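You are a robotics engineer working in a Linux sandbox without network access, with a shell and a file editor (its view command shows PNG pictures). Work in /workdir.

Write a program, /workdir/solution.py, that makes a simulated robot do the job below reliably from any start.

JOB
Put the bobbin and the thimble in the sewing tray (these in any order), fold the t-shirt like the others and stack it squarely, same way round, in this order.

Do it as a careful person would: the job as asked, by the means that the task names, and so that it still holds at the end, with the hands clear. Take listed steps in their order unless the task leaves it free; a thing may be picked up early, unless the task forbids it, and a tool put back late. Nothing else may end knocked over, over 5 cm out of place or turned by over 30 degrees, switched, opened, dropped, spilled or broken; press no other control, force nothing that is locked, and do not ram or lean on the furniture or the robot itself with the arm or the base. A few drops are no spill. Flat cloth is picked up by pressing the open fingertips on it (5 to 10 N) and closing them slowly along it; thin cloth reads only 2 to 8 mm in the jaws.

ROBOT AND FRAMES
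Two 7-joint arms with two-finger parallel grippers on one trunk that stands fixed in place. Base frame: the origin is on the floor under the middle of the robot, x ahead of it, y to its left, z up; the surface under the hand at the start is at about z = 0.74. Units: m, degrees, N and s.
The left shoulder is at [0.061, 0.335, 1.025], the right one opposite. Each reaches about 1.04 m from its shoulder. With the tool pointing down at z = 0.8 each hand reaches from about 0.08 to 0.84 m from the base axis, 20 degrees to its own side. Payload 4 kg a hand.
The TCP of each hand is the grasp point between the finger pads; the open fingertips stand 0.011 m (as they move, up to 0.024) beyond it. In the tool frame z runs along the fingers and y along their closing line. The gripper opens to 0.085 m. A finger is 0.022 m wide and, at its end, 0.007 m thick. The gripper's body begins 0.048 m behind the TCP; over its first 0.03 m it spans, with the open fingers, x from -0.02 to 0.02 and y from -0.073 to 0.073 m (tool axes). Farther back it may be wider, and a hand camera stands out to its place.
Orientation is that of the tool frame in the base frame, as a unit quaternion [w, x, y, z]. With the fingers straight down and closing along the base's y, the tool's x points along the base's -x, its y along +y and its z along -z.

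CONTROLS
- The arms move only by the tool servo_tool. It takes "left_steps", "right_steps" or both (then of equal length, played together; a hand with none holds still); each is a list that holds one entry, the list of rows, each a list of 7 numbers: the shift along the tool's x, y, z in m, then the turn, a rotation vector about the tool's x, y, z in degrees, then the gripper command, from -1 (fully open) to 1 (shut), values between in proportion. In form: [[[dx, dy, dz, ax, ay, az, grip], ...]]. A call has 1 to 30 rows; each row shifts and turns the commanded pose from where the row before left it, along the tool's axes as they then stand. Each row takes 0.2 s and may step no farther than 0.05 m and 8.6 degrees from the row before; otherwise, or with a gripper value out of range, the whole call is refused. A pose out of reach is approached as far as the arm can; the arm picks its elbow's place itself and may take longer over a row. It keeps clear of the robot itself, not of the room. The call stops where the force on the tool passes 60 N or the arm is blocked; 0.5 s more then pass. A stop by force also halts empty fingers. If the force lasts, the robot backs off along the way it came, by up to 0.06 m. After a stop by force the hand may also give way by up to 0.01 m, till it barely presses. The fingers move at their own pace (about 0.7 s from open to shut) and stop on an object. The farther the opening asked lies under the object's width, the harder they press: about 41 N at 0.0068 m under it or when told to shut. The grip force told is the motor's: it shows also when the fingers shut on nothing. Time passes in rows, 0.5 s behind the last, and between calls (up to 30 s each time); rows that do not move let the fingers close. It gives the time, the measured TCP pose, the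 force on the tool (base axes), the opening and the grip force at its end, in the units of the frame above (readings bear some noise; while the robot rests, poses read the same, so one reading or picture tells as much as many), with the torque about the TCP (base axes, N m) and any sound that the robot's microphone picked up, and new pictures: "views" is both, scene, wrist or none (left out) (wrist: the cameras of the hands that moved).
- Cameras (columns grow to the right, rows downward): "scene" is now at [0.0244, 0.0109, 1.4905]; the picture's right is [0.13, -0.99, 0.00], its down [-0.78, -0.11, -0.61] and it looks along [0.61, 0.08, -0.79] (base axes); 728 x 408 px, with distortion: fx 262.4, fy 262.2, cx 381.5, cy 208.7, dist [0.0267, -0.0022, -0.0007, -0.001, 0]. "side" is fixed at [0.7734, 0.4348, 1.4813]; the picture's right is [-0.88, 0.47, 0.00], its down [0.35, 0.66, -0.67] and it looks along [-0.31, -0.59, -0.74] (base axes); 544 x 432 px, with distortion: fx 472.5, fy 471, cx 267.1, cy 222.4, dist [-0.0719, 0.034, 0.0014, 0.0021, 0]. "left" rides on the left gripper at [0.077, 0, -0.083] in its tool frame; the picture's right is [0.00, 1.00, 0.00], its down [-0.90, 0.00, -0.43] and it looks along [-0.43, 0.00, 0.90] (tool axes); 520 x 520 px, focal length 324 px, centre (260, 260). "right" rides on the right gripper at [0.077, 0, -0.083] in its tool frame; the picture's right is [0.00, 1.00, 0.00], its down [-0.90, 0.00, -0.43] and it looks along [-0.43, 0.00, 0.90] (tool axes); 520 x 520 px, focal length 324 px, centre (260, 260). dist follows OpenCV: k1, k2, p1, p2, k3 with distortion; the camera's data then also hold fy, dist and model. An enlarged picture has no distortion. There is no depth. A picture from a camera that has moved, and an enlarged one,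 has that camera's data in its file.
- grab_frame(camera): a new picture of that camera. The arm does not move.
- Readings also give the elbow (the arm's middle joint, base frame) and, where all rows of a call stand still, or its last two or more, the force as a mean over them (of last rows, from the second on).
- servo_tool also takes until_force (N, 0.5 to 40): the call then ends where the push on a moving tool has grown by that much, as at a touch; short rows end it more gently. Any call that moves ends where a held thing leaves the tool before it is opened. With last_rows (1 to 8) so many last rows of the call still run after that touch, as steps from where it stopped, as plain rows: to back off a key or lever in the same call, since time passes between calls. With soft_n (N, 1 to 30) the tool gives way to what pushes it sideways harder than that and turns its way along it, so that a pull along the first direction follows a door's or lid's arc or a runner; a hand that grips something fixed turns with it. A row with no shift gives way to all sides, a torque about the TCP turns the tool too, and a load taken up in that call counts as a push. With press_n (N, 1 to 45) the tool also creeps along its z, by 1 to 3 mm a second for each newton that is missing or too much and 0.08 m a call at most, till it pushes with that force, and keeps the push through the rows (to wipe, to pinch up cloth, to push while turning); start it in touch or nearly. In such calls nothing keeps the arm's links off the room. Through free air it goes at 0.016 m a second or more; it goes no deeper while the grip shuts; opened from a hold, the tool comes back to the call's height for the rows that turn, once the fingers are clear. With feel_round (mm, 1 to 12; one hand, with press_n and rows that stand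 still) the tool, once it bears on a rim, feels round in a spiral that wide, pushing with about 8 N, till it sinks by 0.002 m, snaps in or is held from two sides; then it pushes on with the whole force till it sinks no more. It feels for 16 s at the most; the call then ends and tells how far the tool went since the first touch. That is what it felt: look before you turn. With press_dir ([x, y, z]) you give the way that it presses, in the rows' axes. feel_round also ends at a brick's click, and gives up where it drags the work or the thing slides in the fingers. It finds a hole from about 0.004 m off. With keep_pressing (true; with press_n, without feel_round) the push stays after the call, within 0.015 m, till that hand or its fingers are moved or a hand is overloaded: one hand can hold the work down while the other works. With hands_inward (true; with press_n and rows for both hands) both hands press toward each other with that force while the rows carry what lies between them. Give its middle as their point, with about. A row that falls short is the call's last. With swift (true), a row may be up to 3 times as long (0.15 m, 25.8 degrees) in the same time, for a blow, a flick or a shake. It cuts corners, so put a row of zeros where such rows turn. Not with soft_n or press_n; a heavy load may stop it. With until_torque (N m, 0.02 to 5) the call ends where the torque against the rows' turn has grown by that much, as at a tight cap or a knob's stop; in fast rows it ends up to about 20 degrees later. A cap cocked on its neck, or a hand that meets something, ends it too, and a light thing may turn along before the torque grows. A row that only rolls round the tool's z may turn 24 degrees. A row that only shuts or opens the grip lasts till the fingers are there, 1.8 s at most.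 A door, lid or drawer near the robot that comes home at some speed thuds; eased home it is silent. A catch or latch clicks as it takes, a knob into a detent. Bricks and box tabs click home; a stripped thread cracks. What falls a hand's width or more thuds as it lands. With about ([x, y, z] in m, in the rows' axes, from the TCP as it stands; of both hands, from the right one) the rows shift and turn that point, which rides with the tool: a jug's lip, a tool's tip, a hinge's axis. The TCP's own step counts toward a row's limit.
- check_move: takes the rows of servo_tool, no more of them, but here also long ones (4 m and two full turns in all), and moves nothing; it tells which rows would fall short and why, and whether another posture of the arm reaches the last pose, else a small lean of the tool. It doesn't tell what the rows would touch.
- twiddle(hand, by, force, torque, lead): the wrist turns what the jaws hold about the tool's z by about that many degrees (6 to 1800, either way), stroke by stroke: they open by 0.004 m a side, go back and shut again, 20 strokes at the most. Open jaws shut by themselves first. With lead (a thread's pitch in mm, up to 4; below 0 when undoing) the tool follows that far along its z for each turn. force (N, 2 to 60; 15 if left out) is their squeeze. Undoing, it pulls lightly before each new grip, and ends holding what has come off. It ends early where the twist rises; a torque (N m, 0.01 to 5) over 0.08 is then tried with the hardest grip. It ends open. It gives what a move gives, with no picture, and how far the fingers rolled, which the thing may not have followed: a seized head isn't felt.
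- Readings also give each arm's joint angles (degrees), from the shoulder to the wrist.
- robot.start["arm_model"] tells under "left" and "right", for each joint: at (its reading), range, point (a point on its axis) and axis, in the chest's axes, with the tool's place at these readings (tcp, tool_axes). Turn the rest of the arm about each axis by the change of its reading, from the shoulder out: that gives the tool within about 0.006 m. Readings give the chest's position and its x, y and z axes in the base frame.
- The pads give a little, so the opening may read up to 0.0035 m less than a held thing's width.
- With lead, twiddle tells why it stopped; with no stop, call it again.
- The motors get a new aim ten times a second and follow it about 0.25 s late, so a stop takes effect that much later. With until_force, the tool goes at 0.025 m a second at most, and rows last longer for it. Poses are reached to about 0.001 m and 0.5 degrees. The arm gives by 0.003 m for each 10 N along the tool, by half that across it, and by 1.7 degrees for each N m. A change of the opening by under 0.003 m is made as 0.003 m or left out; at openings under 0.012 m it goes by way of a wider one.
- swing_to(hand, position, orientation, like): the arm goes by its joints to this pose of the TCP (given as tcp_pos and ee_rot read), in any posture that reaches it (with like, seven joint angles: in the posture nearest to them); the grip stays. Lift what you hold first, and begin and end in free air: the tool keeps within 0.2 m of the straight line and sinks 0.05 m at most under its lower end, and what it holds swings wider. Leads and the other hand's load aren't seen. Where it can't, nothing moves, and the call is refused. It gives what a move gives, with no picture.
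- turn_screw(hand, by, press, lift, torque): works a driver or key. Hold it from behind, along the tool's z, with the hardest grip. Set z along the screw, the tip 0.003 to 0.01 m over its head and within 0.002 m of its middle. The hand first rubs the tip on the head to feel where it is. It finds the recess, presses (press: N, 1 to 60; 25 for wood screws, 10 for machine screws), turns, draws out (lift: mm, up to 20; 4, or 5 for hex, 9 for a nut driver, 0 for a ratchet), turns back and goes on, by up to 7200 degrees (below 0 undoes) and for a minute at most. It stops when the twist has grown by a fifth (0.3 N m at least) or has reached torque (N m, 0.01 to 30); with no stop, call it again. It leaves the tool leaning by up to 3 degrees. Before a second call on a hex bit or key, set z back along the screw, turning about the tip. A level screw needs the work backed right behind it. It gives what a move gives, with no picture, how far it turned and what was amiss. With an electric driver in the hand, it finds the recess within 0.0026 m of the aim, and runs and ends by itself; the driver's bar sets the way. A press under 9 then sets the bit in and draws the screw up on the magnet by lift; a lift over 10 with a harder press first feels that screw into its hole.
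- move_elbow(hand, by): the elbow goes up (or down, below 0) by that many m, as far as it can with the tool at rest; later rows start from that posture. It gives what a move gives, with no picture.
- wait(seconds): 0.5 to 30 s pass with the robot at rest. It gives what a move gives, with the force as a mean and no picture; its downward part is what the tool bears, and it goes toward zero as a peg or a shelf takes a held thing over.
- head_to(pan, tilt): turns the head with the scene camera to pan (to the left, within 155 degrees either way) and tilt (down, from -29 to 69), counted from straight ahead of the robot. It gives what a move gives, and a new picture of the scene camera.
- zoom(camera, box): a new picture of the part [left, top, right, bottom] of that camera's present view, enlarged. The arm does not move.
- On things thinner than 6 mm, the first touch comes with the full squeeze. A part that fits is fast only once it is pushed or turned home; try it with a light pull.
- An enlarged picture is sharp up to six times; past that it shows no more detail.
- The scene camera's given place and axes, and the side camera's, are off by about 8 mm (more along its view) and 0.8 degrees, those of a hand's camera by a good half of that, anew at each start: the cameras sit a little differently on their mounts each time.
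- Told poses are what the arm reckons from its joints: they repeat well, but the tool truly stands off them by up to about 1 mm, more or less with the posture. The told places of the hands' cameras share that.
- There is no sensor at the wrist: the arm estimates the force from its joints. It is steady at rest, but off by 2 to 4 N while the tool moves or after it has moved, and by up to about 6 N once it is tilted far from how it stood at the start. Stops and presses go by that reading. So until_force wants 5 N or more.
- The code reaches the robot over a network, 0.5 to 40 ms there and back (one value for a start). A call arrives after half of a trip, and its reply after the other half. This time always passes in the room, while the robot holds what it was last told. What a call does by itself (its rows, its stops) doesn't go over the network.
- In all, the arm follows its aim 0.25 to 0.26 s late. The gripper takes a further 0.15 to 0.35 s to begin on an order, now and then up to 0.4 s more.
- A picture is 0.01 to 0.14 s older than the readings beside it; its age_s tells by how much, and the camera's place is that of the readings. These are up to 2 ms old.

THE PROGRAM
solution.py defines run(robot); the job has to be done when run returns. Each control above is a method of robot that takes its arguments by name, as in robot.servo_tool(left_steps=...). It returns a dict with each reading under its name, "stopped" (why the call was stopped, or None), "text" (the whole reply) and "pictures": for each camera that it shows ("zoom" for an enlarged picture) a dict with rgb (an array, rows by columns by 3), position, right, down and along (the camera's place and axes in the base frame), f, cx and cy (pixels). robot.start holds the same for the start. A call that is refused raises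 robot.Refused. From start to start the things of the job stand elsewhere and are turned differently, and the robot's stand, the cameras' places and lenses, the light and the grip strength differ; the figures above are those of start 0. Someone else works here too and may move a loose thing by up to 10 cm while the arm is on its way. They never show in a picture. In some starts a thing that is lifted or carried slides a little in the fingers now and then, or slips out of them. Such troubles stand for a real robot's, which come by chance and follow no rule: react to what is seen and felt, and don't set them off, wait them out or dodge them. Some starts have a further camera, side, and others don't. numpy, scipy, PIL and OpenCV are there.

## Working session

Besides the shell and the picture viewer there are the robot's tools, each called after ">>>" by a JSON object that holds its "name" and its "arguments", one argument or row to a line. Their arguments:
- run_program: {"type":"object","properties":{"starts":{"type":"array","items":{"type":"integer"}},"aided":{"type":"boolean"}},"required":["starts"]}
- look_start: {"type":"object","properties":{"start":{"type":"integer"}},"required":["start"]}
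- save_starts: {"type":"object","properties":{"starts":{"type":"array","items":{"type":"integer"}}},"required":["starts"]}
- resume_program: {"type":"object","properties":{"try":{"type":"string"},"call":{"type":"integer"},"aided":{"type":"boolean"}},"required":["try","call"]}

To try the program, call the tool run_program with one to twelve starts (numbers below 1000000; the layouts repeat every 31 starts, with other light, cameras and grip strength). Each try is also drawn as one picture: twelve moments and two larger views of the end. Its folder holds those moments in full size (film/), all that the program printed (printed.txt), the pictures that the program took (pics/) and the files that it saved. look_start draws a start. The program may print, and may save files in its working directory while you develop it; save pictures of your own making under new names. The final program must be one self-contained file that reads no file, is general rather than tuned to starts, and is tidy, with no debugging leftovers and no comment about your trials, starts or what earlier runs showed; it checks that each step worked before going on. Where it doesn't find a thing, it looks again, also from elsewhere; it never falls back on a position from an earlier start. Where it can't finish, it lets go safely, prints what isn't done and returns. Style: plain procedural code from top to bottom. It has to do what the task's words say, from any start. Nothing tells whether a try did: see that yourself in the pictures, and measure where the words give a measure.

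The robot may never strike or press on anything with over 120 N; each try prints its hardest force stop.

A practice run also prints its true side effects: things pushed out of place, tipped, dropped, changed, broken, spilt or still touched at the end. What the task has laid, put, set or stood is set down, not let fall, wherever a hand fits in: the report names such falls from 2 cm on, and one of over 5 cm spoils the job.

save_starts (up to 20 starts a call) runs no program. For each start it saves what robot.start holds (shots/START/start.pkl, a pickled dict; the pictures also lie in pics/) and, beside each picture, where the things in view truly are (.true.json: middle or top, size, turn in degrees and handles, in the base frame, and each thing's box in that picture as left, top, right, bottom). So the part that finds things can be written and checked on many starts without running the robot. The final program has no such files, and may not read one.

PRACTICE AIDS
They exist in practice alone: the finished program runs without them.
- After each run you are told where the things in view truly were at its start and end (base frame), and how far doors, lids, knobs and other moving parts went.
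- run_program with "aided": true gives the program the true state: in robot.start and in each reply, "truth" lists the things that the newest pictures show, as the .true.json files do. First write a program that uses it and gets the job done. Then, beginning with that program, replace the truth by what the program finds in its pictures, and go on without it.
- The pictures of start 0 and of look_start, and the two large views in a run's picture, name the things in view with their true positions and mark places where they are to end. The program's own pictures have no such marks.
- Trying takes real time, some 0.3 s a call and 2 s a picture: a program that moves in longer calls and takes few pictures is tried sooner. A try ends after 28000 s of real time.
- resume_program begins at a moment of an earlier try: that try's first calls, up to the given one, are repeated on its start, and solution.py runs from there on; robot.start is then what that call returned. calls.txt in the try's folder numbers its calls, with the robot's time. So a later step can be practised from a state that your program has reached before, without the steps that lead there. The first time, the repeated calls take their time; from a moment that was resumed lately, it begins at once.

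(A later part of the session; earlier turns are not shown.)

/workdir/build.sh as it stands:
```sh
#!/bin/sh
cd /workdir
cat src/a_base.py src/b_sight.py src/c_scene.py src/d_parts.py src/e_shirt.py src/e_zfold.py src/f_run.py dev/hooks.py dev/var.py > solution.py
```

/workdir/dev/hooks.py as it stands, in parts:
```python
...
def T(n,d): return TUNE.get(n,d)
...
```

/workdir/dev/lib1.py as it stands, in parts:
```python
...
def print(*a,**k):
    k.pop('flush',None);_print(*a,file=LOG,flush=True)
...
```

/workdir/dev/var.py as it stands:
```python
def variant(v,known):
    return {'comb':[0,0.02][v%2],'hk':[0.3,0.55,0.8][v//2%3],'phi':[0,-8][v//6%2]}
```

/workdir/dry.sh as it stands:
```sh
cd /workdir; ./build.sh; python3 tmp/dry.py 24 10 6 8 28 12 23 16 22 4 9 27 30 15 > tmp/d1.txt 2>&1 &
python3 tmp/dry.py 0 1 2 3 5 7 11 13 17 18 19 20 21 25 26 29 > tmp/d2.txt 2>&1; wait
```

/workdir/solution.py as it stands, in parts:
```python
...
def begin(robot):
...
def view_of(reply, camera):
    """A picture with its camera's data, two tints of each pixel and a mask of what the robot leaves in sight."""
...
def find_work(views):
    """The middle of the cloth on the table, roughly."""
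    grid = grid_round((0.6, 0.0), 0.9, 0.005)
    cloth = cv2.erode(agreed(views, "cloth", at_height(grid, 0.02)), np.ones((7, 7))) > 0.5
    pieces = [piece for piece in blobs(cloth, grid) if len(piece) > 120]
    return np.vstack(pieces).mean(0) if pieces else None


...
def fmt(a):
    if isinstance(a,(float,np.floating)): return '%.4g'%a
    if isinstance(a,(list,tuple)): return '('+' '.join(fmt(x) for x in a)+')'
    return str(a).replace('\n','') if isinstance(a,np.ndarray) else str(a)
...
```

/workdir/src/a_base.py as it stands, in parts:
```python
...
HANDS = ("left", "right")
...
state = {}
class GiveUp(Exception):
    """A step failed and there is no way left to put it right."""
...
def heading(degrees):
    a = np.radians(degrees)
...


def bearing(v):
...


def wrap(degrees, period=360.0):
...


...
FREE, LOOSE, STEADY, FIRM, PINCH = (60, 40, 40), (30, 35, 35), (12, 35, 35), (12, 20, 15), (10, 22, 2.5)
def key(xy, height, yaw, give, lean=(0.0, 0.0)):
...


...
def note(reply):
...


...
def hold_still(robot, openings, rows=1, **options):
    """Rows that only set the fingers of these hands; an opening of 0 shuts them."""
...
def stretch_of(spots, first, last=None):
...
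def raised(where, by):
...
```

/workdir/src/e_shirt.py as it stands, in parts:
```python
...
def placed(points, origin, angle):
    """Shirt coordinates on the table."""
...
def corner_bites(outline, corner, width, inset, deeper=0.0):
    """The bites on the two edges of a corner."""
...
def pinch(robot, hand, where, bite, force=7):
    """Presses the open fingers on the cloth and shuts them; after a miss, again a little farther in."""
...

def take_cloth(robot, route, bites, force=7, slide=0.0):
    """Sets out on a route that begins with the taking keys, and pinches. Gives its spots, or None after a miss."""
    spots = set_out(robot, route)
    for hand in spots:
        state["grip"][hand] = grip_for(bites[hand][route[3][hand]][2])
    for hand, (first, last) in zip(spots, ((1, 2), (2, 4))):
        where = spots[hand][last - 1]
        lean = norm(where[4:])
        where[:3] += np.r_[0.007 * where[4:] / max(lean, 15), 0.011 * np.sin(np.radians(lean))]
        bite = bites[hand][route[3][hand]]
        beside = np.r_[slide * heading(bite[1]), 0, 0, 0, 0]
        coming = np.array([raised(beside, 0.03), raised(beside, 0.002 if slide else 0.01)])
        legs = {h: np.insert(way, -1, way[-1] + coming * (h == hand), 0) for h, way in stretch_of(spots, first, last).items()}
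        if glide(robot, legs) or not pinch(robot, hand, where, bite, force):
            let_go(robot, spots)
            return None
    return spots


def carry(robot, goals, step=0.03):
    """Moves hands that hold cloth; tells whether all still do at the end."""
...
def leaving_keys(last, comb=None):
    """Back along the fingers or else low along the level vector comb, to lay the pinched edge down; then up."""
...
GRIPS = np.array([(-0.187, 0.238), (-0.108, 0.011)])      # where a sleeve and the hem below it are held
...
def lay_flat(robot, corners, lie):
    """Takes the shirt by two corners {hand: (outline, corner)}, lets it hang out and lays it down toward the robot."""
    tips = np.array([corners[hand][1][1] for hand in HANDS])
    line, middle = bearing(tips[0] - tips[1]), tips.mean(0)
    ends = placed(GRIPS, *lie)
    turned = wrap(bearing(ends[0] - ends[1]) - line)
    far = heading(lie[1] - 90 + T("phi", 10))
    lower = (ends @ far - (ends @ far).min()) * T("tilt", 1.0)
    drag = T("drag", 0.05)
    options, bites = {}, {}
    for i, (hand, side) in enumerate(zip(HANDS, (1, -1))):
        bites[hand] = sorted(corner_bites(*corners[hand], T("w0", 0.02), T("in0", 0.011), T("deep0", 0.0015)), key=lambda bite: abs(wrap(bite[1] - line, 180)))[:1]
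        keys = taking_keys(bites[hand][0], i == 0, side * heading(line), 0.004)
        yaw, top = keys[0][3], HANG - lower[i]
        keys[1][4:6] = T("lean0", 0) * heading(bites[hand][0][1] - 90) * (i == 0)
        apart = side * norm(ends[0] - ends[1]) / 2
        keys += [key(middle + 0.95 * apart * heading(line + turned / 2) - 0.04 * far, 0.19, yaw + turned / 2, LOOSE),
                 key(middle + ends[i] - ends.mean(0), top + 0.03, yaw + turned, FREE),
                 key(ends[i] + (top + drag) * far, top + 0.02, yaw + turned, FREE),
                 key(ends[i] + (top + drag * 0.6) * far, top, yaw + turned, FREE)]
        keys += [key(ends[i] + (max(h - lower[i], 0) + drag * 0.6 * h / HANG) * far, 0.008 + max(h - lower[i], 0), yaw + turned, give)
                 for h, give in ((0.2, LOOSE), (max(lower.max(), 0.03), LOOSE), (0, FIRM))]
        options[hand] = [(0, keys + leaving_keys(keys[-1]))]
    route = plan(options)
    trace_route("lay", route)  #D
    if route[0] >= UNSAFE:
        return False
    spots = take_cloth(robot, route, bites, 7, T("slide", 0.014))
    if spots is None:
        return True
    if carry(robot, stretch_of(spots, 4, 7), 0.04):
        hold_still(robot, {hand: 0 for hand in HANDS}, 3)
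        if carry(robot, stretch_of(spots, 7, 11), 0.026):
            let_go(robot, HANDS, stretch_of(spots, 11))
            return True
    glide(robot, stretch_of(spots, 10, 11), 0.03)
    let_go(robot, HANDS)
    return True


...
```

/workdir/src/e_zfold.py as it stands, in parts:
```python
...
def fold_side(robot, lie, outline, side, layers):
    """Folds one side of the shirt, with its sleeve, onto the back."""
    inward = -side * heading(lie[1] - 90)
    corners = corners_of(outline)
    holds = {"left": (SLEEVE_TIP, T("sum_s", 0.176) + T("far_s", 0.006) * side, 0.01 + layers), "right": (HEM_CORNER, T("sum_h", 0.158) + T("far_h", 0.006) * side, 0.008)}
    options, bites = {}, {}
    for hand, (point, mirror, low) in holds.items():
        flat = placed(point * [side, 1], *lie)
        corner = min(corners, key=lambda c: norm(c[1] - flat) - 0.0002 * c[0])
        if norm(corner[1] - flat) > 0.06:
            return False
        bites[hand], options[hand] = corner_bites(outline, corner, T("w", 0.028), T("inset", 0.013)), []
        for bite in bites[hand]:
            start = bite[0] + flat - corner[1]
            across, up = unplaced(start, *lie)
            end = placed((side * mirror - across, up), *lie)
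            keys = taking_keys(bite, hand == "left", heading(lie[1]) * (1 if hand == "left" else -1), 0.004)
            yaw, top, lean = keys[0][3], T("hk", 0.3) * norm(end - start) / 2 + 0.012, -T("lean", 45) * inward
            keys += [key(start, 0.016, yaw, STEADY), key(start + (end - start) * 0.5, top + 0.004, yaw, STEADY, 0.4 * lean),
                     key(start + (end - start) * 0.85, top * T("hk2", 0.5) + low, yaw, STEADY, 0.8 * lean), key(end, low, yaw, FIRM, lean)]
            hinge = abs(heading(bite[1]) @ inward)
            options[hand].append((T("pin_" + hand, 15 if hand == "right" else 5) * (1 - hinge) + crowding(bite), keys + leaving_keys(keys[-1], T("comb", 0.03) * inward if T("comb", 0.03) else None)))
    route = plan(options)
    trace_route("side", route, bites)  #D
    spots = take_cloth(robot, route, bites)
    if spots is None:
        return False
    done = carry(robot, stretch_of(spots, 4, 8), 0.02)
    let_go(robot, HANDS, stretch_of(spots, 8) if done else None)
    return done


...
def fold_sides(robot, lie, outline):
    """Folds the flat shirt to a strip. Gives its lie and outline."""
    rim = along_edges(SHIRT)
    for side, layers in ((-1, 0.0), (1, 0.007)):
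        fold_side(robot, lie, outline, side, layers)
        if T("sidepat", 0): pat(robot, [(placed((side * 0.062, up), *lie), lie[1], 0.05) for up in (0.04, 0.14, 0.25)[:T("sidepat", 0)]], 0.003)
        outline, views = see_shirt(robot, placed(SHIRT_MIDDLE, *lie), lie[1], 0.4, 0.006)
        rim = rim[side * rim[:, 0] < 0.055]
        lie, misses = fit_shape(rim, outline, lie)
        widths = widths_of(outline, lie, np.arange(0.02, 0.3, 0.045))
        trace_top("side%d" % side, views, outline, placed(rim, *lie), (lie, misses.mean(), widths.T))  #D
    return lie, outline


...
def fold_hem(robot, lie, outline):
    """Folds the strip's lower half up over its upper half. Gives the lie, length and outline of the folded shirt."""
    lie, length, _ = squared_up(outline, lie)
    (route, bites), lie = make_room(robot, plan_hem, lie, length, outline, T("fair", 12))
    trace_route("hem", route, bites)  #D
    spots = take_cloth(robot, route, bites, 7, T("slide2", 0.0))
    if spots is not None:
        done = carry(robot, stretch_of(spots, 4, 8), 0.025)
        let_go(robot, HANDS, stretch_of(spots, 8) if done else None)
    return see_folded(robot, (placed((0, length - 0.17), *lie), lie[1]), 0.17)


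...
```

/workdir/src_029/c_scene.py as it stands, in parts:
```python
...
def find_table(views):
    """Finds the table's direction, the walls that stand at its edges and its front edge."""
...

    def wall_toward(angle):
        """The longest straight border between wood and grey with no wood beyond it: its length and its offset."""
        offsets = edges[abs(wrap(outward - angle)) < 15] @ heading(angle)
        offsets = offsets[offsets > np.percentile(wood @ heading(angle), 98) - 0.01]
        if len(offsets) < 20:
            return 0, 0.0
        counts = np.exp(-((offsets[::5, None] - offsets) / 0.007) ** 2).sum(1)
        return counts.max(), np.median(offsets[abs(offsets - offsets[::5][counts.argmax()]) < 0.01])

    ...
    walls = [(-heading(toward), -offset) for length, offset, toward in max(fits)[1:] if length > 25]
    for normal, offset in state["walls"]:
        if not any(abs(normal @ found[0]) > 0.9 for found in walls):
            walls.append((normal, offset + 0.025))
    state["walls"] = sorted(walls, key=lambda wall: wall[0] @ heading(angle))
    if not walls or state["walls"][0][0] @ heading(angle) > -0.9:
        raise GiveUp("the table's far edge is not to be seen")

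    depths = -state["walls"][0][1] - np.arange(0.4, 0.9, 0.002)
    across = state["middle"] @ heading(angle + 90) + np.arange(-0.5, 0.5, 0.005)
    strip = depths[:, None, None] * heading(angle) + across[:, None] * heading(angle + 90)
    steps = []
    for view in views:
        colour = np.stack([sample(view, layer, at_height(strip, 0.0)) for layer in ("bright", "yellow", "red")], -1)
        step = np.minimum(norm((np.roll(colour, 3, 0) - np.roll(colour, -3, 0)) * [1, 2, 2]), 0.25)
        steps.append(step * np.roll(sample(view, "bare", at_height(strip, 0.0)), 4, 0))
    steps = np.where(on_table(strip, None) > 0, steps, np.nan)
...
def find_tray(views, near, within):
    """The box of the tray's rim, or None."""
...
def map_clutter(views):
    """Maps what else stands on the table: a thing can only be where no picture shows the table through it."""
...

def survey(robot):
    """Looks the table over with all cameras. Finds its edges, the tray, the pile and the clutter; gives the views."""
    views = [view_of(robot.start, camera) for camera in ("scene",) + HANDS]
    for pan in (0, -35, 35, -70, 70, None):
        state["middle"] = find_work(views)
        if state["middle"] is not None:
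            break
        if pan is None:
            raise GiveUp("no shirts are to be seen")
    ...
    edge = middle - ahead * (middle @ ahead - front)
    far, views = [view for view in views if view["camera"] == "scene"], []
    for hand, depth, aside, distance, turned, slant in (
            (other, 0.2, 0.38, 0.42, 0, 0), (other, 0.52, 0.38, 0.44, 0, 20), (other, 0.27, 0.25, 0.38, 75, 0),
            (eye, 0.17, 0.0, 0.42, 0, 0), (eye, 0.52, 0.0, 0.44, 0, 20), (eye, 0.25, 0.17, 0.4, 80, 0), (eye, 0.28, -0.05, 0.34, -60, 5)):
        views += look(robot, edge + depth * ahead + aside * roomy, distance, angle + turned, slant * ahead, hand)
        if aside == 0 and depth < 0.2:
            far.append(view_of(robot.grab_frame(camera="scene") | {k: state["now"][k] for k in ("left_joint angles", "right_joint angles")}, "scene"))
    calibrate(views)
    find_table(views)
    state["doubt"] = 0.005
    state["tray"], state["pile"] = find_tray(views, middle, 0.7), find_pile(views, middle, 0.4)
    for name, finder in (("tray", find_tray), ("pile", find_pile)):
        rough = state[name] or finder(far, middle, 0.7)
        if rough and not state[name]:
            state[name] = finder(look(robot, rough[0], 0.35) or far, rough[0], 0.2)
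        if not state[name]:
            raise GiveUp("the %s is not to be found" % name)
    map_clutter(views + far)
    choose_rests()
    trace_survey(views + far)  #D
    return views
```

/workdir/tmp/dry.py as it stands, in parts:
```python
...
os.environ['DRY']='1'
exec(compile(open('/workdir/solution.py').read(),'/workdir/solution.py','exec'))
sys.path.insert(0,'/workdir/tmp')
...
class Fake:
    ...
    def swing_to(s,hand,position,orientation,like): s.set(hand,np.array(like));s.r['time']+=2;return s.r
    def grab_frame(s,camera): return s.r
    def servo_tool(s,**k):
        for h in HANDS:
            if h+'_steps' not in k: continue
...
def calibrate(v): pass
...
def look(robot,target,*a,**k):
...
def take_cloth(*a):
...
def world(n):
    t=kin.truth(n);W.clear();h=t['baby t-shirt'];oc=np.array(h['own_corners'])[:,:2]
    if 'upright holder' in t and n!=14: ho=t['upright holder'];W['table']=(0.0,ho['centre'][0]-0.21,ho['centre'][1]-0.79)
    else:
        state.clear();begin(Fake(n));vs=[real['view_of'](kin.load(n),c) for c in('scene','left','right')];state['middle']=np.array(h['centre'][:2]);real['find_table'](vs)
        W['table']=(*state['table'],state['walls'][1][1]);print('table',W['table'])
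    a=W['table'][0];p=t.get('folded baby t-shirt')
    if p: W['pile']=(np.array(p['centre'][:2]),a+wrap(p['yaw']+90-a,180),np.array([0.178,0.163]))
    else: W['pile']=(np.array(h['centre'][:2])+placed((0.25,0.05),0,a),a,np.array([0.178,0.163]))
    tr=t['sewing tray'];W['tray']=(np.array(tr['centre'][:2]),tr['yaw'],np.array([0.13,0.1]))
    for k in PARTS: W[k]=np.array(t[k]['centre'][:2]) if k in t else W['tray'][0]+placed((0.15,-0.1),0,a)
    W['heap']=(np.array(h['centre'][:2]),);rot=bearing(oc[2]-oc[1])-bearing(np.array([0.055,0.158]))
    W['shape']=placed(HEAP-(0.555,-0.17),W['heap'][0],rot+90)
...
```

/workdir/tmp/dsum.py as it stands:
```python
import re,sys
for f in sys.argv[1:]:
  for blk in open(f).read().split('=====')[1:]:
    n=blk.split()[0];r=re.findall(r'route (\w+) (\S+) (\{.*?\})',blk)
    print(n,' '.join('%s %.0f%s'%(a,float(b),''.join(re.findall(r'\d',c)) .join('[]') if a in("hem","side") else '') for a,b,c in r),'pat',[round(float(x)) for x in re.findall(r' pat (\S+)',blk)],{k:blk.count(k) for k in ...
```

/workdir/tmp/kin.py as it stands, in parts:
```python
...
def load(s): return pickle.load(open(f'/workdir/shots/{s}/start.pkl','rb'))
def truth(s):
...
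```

View /workdir/tmp/a.png

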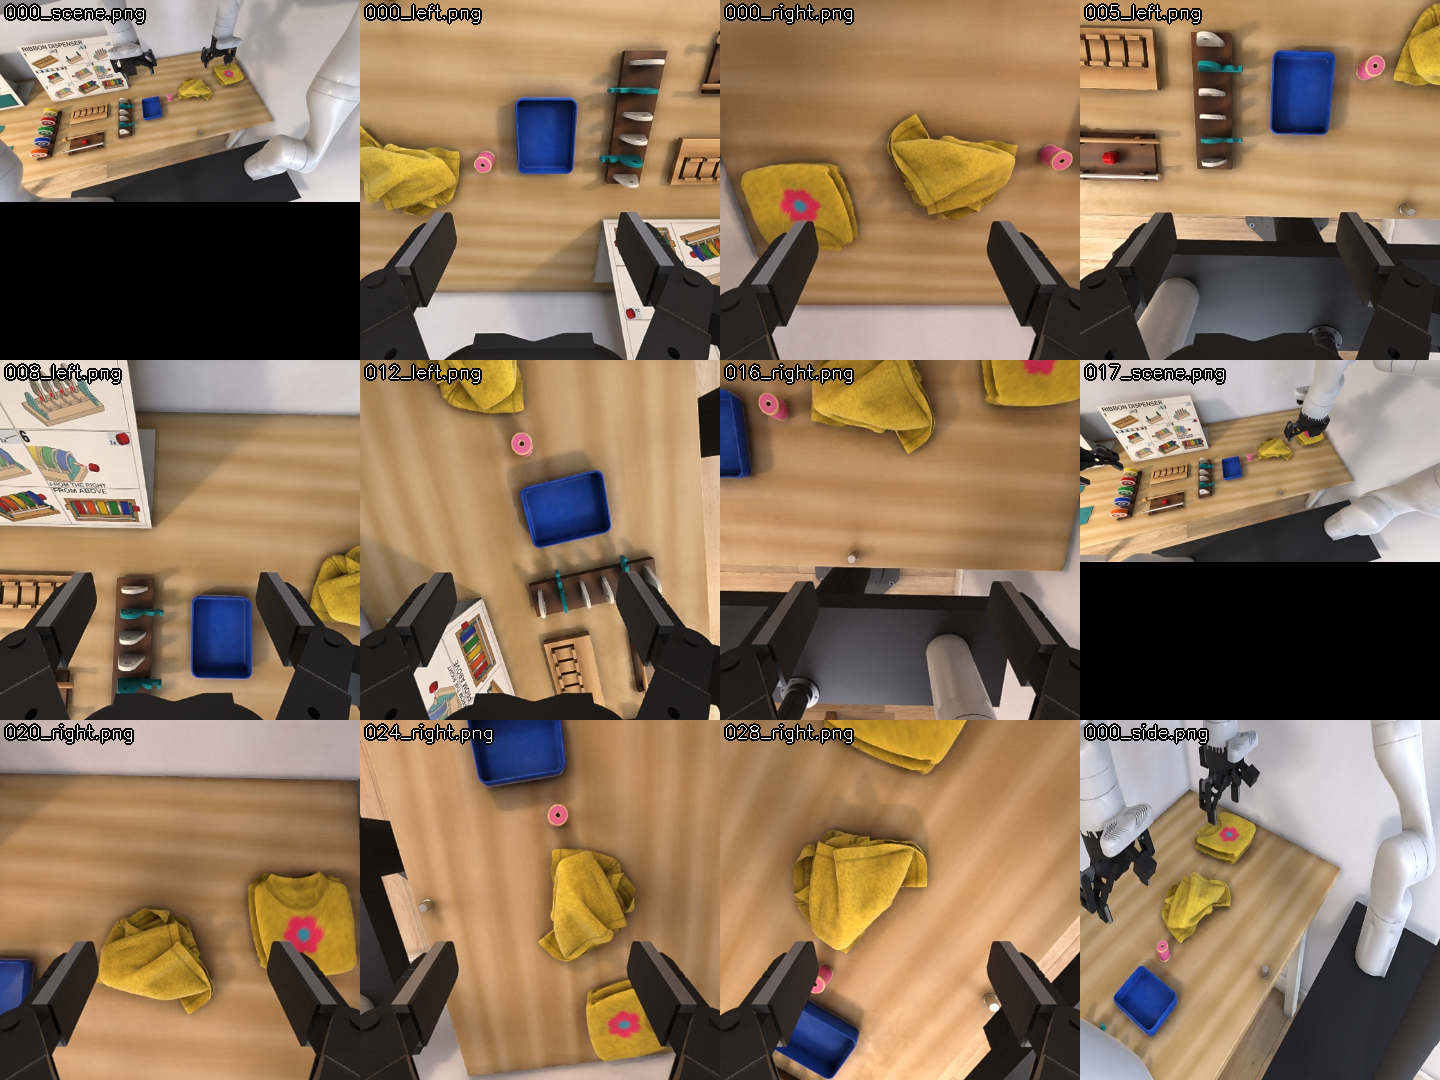

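```bash
cd /workdir && cp -r src src_034 && python3 - <<'E'
import re
p='src/c_scene.py';s=open(p).read()
old=s[s.index("    def wall_toward(angle):"):s.index("    depths = -state")]
new='''    known = {90 * round(wrap(bearing(-normal) - state["table"][0]) / 90): -offset for normal, offset in state["walls"]}

    def wall_toward(angle, side):
        """The longest straight border between wood and grey with no wood beyond it: its length and its offset."""
        offsets = edges[abs(wrap(outward - angle - side)) < 15] @ heading(angle + side)
        offsets = offsets[offsets > np.percentile(wood @ heading(angle + side), 98) - 0.01]
        if side in known or -side in known:
            offsets = offsets[abs(offsets - known.get(side, np.inf)) < 0.07]
        if len(offsets) < 20:
            return 0, 0.0, side
        counts = np.exp(-((offsets[::5, None] - offsets) / 0.007) ** 2).sum(1)
        return counts.max(), np.median(offsets[abs(offsets - offsets[::5][counts.argmax()]) < 0.01]), side

    fits = []
    for angle in state["table"][0] + np.arange(-4, 4, 0.2) if known else bearing(state["middle"]) + np.arange(-50, 50, 0.5):
        back, side = wall_toward(angle, 0), max(wall_toward(angle, -90), wall_toward(angle, 90))
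        fits.append((np.sqrt(back[0]) + np.sqrt(side[0]), angle, back, side))
    _, angle, *found = max(fits)
    walls = {side: offset - 0.025 for side, offset in known.items()} | {side: offset for length, offset, side in found if length > 25}
    if 0 not in walls:
        raise GiveUp("the table's far edge is not to be seen")
    state["walls"] = [(-heading(angle + side), -walls[side]) for side in sorted(walls, key=abs)]

'''
s=s.replace(old,new)
old=s[s.index("    calibrate(views)\n    find_table"):s.index("    map_clutter(views + far)")]
new='''    calibrate(views)
    for name, finder in (("tray", find_tray), ("pile", find_pile)):
        state[name] = finder(views, middle, 0.7) or finder(far, middle, 0.7) or (middle, angle, None)
    views += see_again(robot, "pile")
    if not find_tray(views, middle, 0.7):
        views += see_again(robot, "tray")
    find_table(views)
    state["doubt"] = 0.005
'''
s=s.replace(old,new)
s=s.replace('''def survey(robot):''','''def see_again(robot, name):
    """Looks closely at the tray or the pile, and from farther off if it is not there, and notes its box. Gives the views."""
    centre, angle, _ = state[name]
    for distance in (0.3, 0.4, 0.5):
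        views = []
        for side in (-1, 1):
            views += look(robot, centre, distance, None, 10 * side * heading(angle + 300 * distance))
        box = {"tray": find_tray, "pile": find_pile}[name](views, centre, distance) if views else None
        if box:
            state[name] = box
            return views
    raise GiveUp("the %s is not to be found" % name)


def survey(robot):''')
open(p,'w').write(s)
E
cat tmp/tab2.py; cat tmp/kin.py | head -30; ls shots
```

```text
import json,glob,pickle,numpy as np
for s in range(31):
    th={}
    for f in glob.glob(f'shots/{s}/pics/*.true.json'):
        for t in json.load(open(f))['things']:
            th.setdefault(t['name'],[]).append(t)
    d=pickle.load(open(f'shots/{s}/start.pkl','rb'))
    t=th['baby t-shirt'][0]
    o=np.array(t['own_corners']); v=o[2]-o[1]
    print(s,'heapyaw %.0f'%np.degrees(np.arctan2(v[1],v[0])),d['left_tcp_pos'],d['right_tcp_pos'],d['head pan, tilt'],[ {k:v for k,v in x.items() if k not in('box','name')} for x in th.get('folded baby t-shirt',[])[:1]], d['right_ee_rot'])
import pickle,numpy as np,cv2,json,glob
from scipy.spatial.transform import Rotation as Rot
def load(s): return pickle.load(open(f'/workdir/shots/{s}/start.pkl','rb'))
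def truth(s):
    th={}
    for f in glob.glob(f'/workdir/shots/{s}/pics/*.true.json'):
        for t in json.load(open(f))['things']: th.setdefault(t['name'],t)
    return th
def fk(m,q,chest=np.array([0,0,1.0245])):
    R=np.eye(3);t=np.zeros(3);pts=[];axs=[]
    for p,a,d in zip(np.array(m['point']),np.array(m['axis']),np.radians(np.array(q)-m['at'])):
        pts.append(R@p+t+chest);axs.append(R@a)
        Q=Rot.from_rotvec(a/np.linalg.norm(a)*d).as_matrix()
        t=R@(p-Q@p)+t;R=R@Q
    return np.array(pts),np.array(axs),R@np.array(m['tcp'])+t+chest,R@np.array(m['tool_axes']).T
def proj(c,P):
    d=np.atleast_2d(P)-c['position'];z=d@c['along'];x=d@c['right']/z;y=d@c['down']/z
    if 'dist' in c:
        k1,k2,p1,p2,k3=c['dist'];r2=x*x+y*y;k=1+k1*r2+k2*r2*r2+k3*r2**3
        x,y=x*k+2*p1*x*y+p2*(r2+2*x*x),y*k+p1*(r2+2*y*y)+2*p2*x*y
    return np.c_[c['cx']+c['f']*x,c['cy']+c.get('fy',c['f'])*y]
def ortho(c,x0,x1,y0,y1,res,z=0.74):
    xs=np.arange(x1,x0,-res);ys=np.arange(y1,y0,-res)
    X,Y=np.meshgrid(xs,ys,indexing='ij')
    u=proj(c,np.c_[X.ravel(),Y.ravel(),np.full(X.size,z)]).astype(np.float32)
    return cv2.remap(c['rgb'][...,::-1].copy(),u[:,0].reshape(X.shape),u[:,1].reshape(X.shape),cv2.INTER_LINEAR)
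def grid(im,x0,x1,y0,y1,res,st=0.1):
    for x in np.arange(np.ceil(x0/st)*st,x1,st):
        r=int((x1-x)/res);cv2.line(im,(0,r),(im.shape[1],r),(255,255,0),1);cv2.putText(im,'%.2f'%x,(0,r-2),0,0.4,(255,255,255),1)
    for y in np.arange(np.ceil(y0/st)*st,y1,st):
0
1
10
11
117
12
13
14
148
15
16
17
179
18
19
2
20
21
210
22
23
24
241
25
26
27
272
28
29
3
30
303
334
365
4
5
55
6
7
8
86
9
```

```bash
cd /workdir && ./build.sh && cat runs/034_start303/pics/020_right.json; echo; head -30 runs/034_start303/calls.txt | cut -c1-100 | tail -12; cat > tmp/t40.py <<'E'
import sys,os,pickle,json,glob
os.environ['DRY']='1'
exec(compile(open('/workdir/solution.py').read(),'/workdir/solution.py','exec'))
sys.path.insert(0,'/workdir/tmp');import kin
class F:
    def __init__(s,n): s.start=kin.load(n)
for n in sorted(map(int,os.listdir('shots'))):
    state.clear();f=F(n);begin(f);vs=[view_of(f.start,c) for c in('scene','left','right')];state['middle']=find_work(vs)
    try:
        find_table(vs);t=kin.truth(n);ho=t.get('upright holder');tr=ho and (round(ho['centre'][0]-0.21+0.65,3),round(0.79-ho['centre'][1],3))
        print(n,fmt(state['table']),[(round(float(bearing(-a))),round(-float(o),3)) for a,o in state['walls']],tr,state['middle'])
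    except Exception as e: print(n,'EXC',repr(e))
E
python3 tmp/t40.py
```

```text
{"position": [0.6192, -0.2172, 1.1523], "right": [0.0234, -0.9997, -0.0034], "down": [-0.9948, -0.0229, -0.099], "along": [0.0989, 0.0057, -0.9951], "f": 323.5, "cx": 260.0, "cy": 260.0, "age_s": 0.022}
19 49.7 s servo_tool
20 50.6 s swing_to
21 59.0 s swing_to
22 59.7 s servo_tool
23 80.8 s swing_to
24 85.7 s swing_to
25 86.6 s servo_tool
26 88.1 s servo_tool
27 89.4 s servo_tool
28 90.7 s servo_tool
29 92.4 s servo_tool
30 94.8 s servo_tool
0 (-0.4382 0.4005) [(0, 1.037), (-90, 0.479)] (1.052, 0.5) [ 0.734 -0.21 ]
1 (-0.9375 0.3035) [(-1, 0.942), (-91, 0.509)] (0.952, 0.5) [ 0.542 -0.218]
2 (-0.4556 0.1944) [(0, 0.824), (-90, 0.491)] (0.852, 0.5) [ 0.51  -0.276]
3 (-0.6825 0.1991) [(-1, 0.855), (-91, 0.508)] (0.852, 0.5) [ 0.49  -0.285]
4 (0.7002 0.4007) [(1, 1.035), (-89, 0.546)] (1.052, 0.55) [ 0.649 -0.286]
5 (-1.049 0.2494) [(-1, 0.907), (-91, 0.522)] (0.902, 0.55) [ 0.594 -0.29 ]
6 (0.404 0.4002) [(0, 1.05), (-90, 0.604)] (1.052, 0.6) [ 0.749 -0.367]
7 (0.7805 0.3502) [(1, 1.014), (-89, 0.546)] (1.002, 0.55) [ 0.577 -0.284]
8 (0.379 0.4411) [(0, 1.101), (-90, 0.586)] (1.102, 0.6) [ 0.725 -0.325]
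9 (0.1527 0.3465) [(0, 0.992), (-90, 0.494)] (1.002, 0.5) [ 0.647 -0.266]
10 (0.4959 0.3425) [(0, 0.992), (-90, 0.755)] (1.002, 0.75) [ 0.624 -0.496]
11 (0.4711 0.2942) [(0, 0.928), (-90, 0.49)] (0.952, 0.5) [ 0.562 -0.239]
12 (0.3893 0.396) [(0, 1.026), (-90, 0.597)] (1.052, 0.6) [ 0.641 -0.328]
13 (0.1882 0.1953) [(0, 0.835), (-90, 0.506)] (0.852, 0.5) [ 0.491 -0.287]
14 (45.41 0.4865) [(45, 1.146), (-45, 0.492)] (0.738, 0.081) [0.723 0.367]
15 (0.6132 0.3999) [(1, 1.062), (-89, 0.591)] (1.052, 0.6) [ 0.659 -0.206]
16 (-0.09515 0.3563) [(0, 1.008), (-90, 0.646)] (1.002, 0.65) [ 0.614 -0.393]
17 (1.452 0.2892) [(1, 0.943), (-89, 0.507)] (0.952, 0.5) [ 0.611 -0.26 ]
18 (-2.173 0.3791) [(-2, 0.939), (-92, 0.524)] (0.952, 0.55) [ 0.57  -0.286]
19 (0.5951 0.251) [(1, 0.905), (-89, 0.534)] (0.902, 0.55) [ 0.503 -0.325]
20 (0.7867 0.2494) [(1, 0.883), (-89, 0.538)] (0.902, 0.55) [ 0.493 -0.276]
21 (-0.5032 0.2563) [(-1, 0.902), (-91, 0.513)] (0.902, 0.55) [ 0.551 -0.293]
22 (-0.3652 0.405) [(0, 1.069), (-90, 0.586)] (1.052, 0.6) [ 0.638 -0.359]
23 (-0.4356 0.398) [(0, 1.024), (-90, 0.524)] (1.052, 0.55) [ 0.688 -0.298]
24 (-0.1148 0.244) [(0, 0.89), (-90, 0.575)] (0.902, 0.55) [ 0.592 -0.33 ]
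25 (-0.3012 0.3959) [(0, 1.05), (-90, 0.501)] (1.052, 0.5) [ 0.628 -0.251]
26 (-0.9171 0.2965) [(-1, 0.948), (-91, 0.488)] (0.952, 0.5) [ 0.548 -0.221]
27 (-0.3857 0.4018) [(0, 1.022), (-90, 0.486)] (1.052, 0.5) [ 0.677 -0.258]
28 (1.104 0.2461) [(1, 0.928), (-89, 0.669)] (0.902, 0.65) [ 0.592 -0.368]
29 (-1.081 0.2915) [(-1, 0.947), (-91, 0.485)] (0.952, 0.5) [ 0.578 -0.246]
30 (0.9925 0.3879) [(1, 1.032), (-89, 0.502)] (1.052, 0.5) [ 0.67  -0.271]
55 (1.182 0.2391) [(1, 0.889), (-89, 0.541)] (0.902, 0.55) [ 0.583 -0.294]
86 (1.188 0.2243) [(1, 0.852), (-89, 0.545)] (0.902, 0.55) [ 0.588 -0.323]
117 (0.6043 0.2596) [(1, 0.9), (-89, 0.526)] (0.902, 0.55) [ 0.597 -0.309]
148 (1.041 0.2555) [(1, 0.899), (-89, 0.533)] (0.902, 0.55) [ 0.588 -0.293]
179 (0.6437 0.2465) [(1, 0.886), (-89, 0.541)] (0.902, 0.55) [ 0.595 -0.321]
210 (-1.059 0.2495) [(-1, 0.888), (-91, 0.546)] (0.902, 0.55) [ 0.554 -0.175]
241 (0.4693 0.2421) [(0, 0.888), (-90, 0.533)] (0.902, 0.55) [ 0.582 -0.297]
272 (-1.665 0.249) [(-2, 0.905), (-92, 0.518)] (0.902, 0.55) [ 0.588 -0.308]
303 (1.376 0.2445) [(1, 0.891), (-89, 0.562)] (0.902, 0.55) [ 0.563 -0.218]
334 (-1.153 0.2474) [(-1, 0.877), (-91, 0.523)] (0.902, 0.55) [ 0.584 -0.299]
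365 (-0.3127 0.244) [(0, 0.9), (-90, 0.539)] (0.902, 0.55) [ 0.593 -0.32 ]
```

```bash
cd /workdir && python3 - <<'E'
p='src/e_shirt.py';s=open(p).read()
s=s.replace('''def take_cloth(robot, route, bites, force=7, slide=0.0):
    """Sets out on a route that begins with the taking keys, and pinches. Gives its spots, or None after a miss."""''','''def take_cloth(robot, route, bites, burrowing=()):
    """Sets out on a route that begins with the taking keys, and pinches. A burrowing hand comes in low from beside
    its bite, under what overhangs it. Gives the route's spots, or None after a miss."""''')
s=s.replace('''        beside = np.r_[slide * heading(bite[1]), 0, 0, 0, 0]
        coming = np.array([raised(beside, 0.03), raised(beside, 0.002 if slide else 0.01)])''','''        beside = np.r_[0.014 * (hand in burrowing) * heading(bite[1]), 0, 0, 0, 0]
        coming = np.array([raised(beside, 0.03), raised(beside, 0.002 if hand in burrowing else 0.01)])''')
s=s.replace("pinch(robot, hand, where, bite, force):\n            let_go","pinch(robot, hand, where, bite):\n            let_go")
s=s.replace('''corner_bites(*corners[hand], T("w0", 0.02), T("in0", 0.011), T("deep0", 0.0015))''','''corner_bites(*corners[hand], *((0.02, 0.011, 0.0015), (0.028, 0.013, 0.0))[i])''')
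s=s.replace('''    ends = placed(GRIPS, *lie)
    turned''','''    ends = placed(GRIPS + (GRIPS - GRIPS[::-1]) * T("wide", 0.0) / 0.48, *lie)
    turned''')
s=s.replace('''take_cloth(robot, route, bites, 7, T("slide", 0.014))''','''take_cloth(robot, route, bites, ["left"])''')
s=s.replace('''        hold_still(robot, {hand: 0 for hand in HANDS}, 3)
        if carry(robot, stretch_of(spots, 7, 11)''','''        note(robot.wait(seconds=T("pause", 3.5)))
        if carry(robot, stretch_of(spots, 7, 11)''')
open(p,'w').write(s)
p='src/e_zfold.py';s=open(p).read()
s=s.replace('''take_cloth(robot, route, bites, 7, T("slide2", 0.0))''','take_cloth(robot, route, bites)')
s=s.replace('T("sum_s", 0.176)','T("sum_s", 0.186)').replace('T("sum_h", 0.158)','T("sum_h", 0.168)').replace('T("hk", 0.3)','T("hk", 0.8)')
s=s.replace('''keys += [key(start, 0.016, yaw, STEADY), key(start + (end - start) * 0.5''','''keys += [key(start + (end - start) * 0.06, 0.55 * top, yaw, STEADY), key(start + (end - start) * 0.5''')
s=s.replace('''leaving_keys(keys[-1], T("comb", 0.03) * inward if T("comb", 0.03) else None)''','leaving_keys(keys[-1])')
s=s.replace('''for side, layers in ((-1, 0.0), (1, 0.007)):''','''for side, layers in ((-T("first", 1), 0.0), (T("first", 1), 0.007)):''')
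open(p,'w').write(s)
open('dev/var.py','w').write('''def variant(v,known):
    return {'wide':[0,0.012][v%2],'first':[1,-1][v//2%2],'hk':[0.8,1.0][v//4%2]}
''')
p='tmp/dry.py';s=open(p).read()
s=s.replace("    def grab_frame(s,camera): return s.r\n","    def grab_frame(s,camera): return s.r\n    def wait(s,seconds): return s.r\n")
open(p,'w').write(s)
E
time sh dry.sh; python3 tmp/dsum.py tmp/d1.txt tmp/d2.txt; cat tmp/dsum.py
```

```text
Still running in the background as job /tmp/bash_jobs.1000/c8d491ac9110 (pid 11774).
```

```bash
cat /tmp/bash_jobs.1000/c8d491ac9110/stdout /tmp/bash_jobs.1000/c8d491ac9110/stderr | cut -c1-260
```

```text
24 lay 4 side 2[10] side 12[01] hem 8[00] stack 7 pat [0] {}
10 lay 20 side 28[10] side 22[01] first 1790 slide 17 hem 16[00] first 1174 slide 0 stack 6 pat [0] {}
6 lay 9 side 7[10] side 4[11] first 20 slide 5 hem 9[00] first 1157 slide 0 stack 4 pat [0] {}
8 lay 13 side 17[10] side 13[11] first 13 slide 1 hem 6[00] first 20 slide 0 stack 3 pat [0] {}
28 lay 6 side 7[10] side 40[01] hem 3[00] first 1019 slide 0 stack 4 pat [0] {}
12 lay 13 side 27[10] side 18[11] first 1103 slide 8 hem 16[00] stack 5 pat [0] {}
23 lay 10 side 19[10] side 11[01] first 41 slide 4 hem 14[00] first 1182 slide 1 stack 3 pat [0] {}
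16 lay 9 side 11[10] side 8[01] first 48 slide 6 hem 10[00] first 1084 slide 0 stack 3 pat [0] {}
22 lay 12 side 10[10] side 6[01] first 37 slide 8 hem 12[00] first 1230 slide 0 stack 5 pat [0] {}
4 lay 13 side 23[10] side 12[11] first 44 slide 5 hem 14[00] first 17 slide 4 stack 5 pat [0] {}
9 lay 8 side 4[10] side 8[11] hem 7[00] stack 5 pat [0] {}
27 lay 7 side 8[10] side 10[11] hem 10[00] stack 10 pat [0] {}
30 lay 14 side 26[00] side 16[11] first 16 hem 16[00] stack 8 pat [0] {}
15 lay 8 side 17[10] side 7[11] first 22 slide 3 hem 10[00] first 1068 slide 0 stack 4 pat [0] {}
0 lay 10 side 9[10] side 7[11] first 13 slide 0 hem 9[00] first 1072 slide 0 stack 5 pat [0] {}
1 lay 8 side 8[10] side 4[01] first 21 slide 0 hem 6[00] stack 7 pat [0] {'tight': 1}
2 lay 2 side 1[10] side 14[11] hem 4[00] first 1027 slide 0 stack 7 pat [0] {'tight': 1}
3 lay 2 side 1[10] side 13[01] hem 11[00] first 1021 slide 0 stack 3 pat [0] {}
5 lay 3 side 3[10] side 16[11] hem 6[00] first 1100 slide 0 stack 4 pat [0] {}
7 lay 7 side 12[10] side 6[01] first 31 slide 3 hem 11[00] first 1082 slide 0 stack 4 pat [0] {'tight': 1}
11 lay 9 side 20[00] side 6[01] first 27 slide 1 hem 11[00] first 31 slide 0 stack 4 pat [0] {}
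13 lay 8 side 3[10] side 9[11] hem 8[00] first 22 slide 0 stack 6 pat [0] {}
17 lay 3 side 2[10] side 6[01] first 29 slide 0 hem 8[00] stack 4 pat [0] {'tight': 1}
18 lay 11 side 20[10] side 3[01] first 23 slide 0 hem 11[00] stack 3 pat [0] {'tight': 1}
19 lay 3 side 2[10] side 14[01] hem 4[00] first 1023 slide 0 stack 7 pat [0] {}
20 lay 4 side 3[10] side 2[01] first 23 slide 1 hem 8[00] first 64 slide 0 stack 7 pat [0] {'tight': 1}
21 lay 7 side 18[10] side 2[01] first 25 slide 1 hem 11[00] first 25 slide 0 stack 6 pat [0] {'tight': 1}
25 lay 1019 lay 11 side 20[10] side 14[11] first 39 slide 4 hem 14[00] first 27 slide 4 stack 6 pat [0] {}
26 lay 9 side 9[10] side 4[01] first 20 slide 0 hem 9[00] stack 6 pat [0] {'tight': 1}
29 lay 3 side 6[10] side 20[01] hem 5[00] first 1221 slide 0 stack 5 pat [0] {}
import re,sys
for f in sys.argv[1:]:
  for blk in open(f).read().split('=====')[1:]:
    n=blk.split()[0];r=re.findall(r'route (\w+) (\S+) (\{.*?\})',blk)
    print(n,' '.join('%s %.0f%s'%(a,float(b),''.join(re.findall(r'\d',c)) .join('[]') if a in("hem","side") else '') for a,b,c in r),'pat',[round(float(x)) for x in re.findall(r' pat (\S+)',blk)],{k:blk.count(k) for k in('LIMIT','ARMSGAP','SHORT','NOLOOK','GIV

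real	13m25.957s
user	26m19.953s
sys	0m3.681s
```

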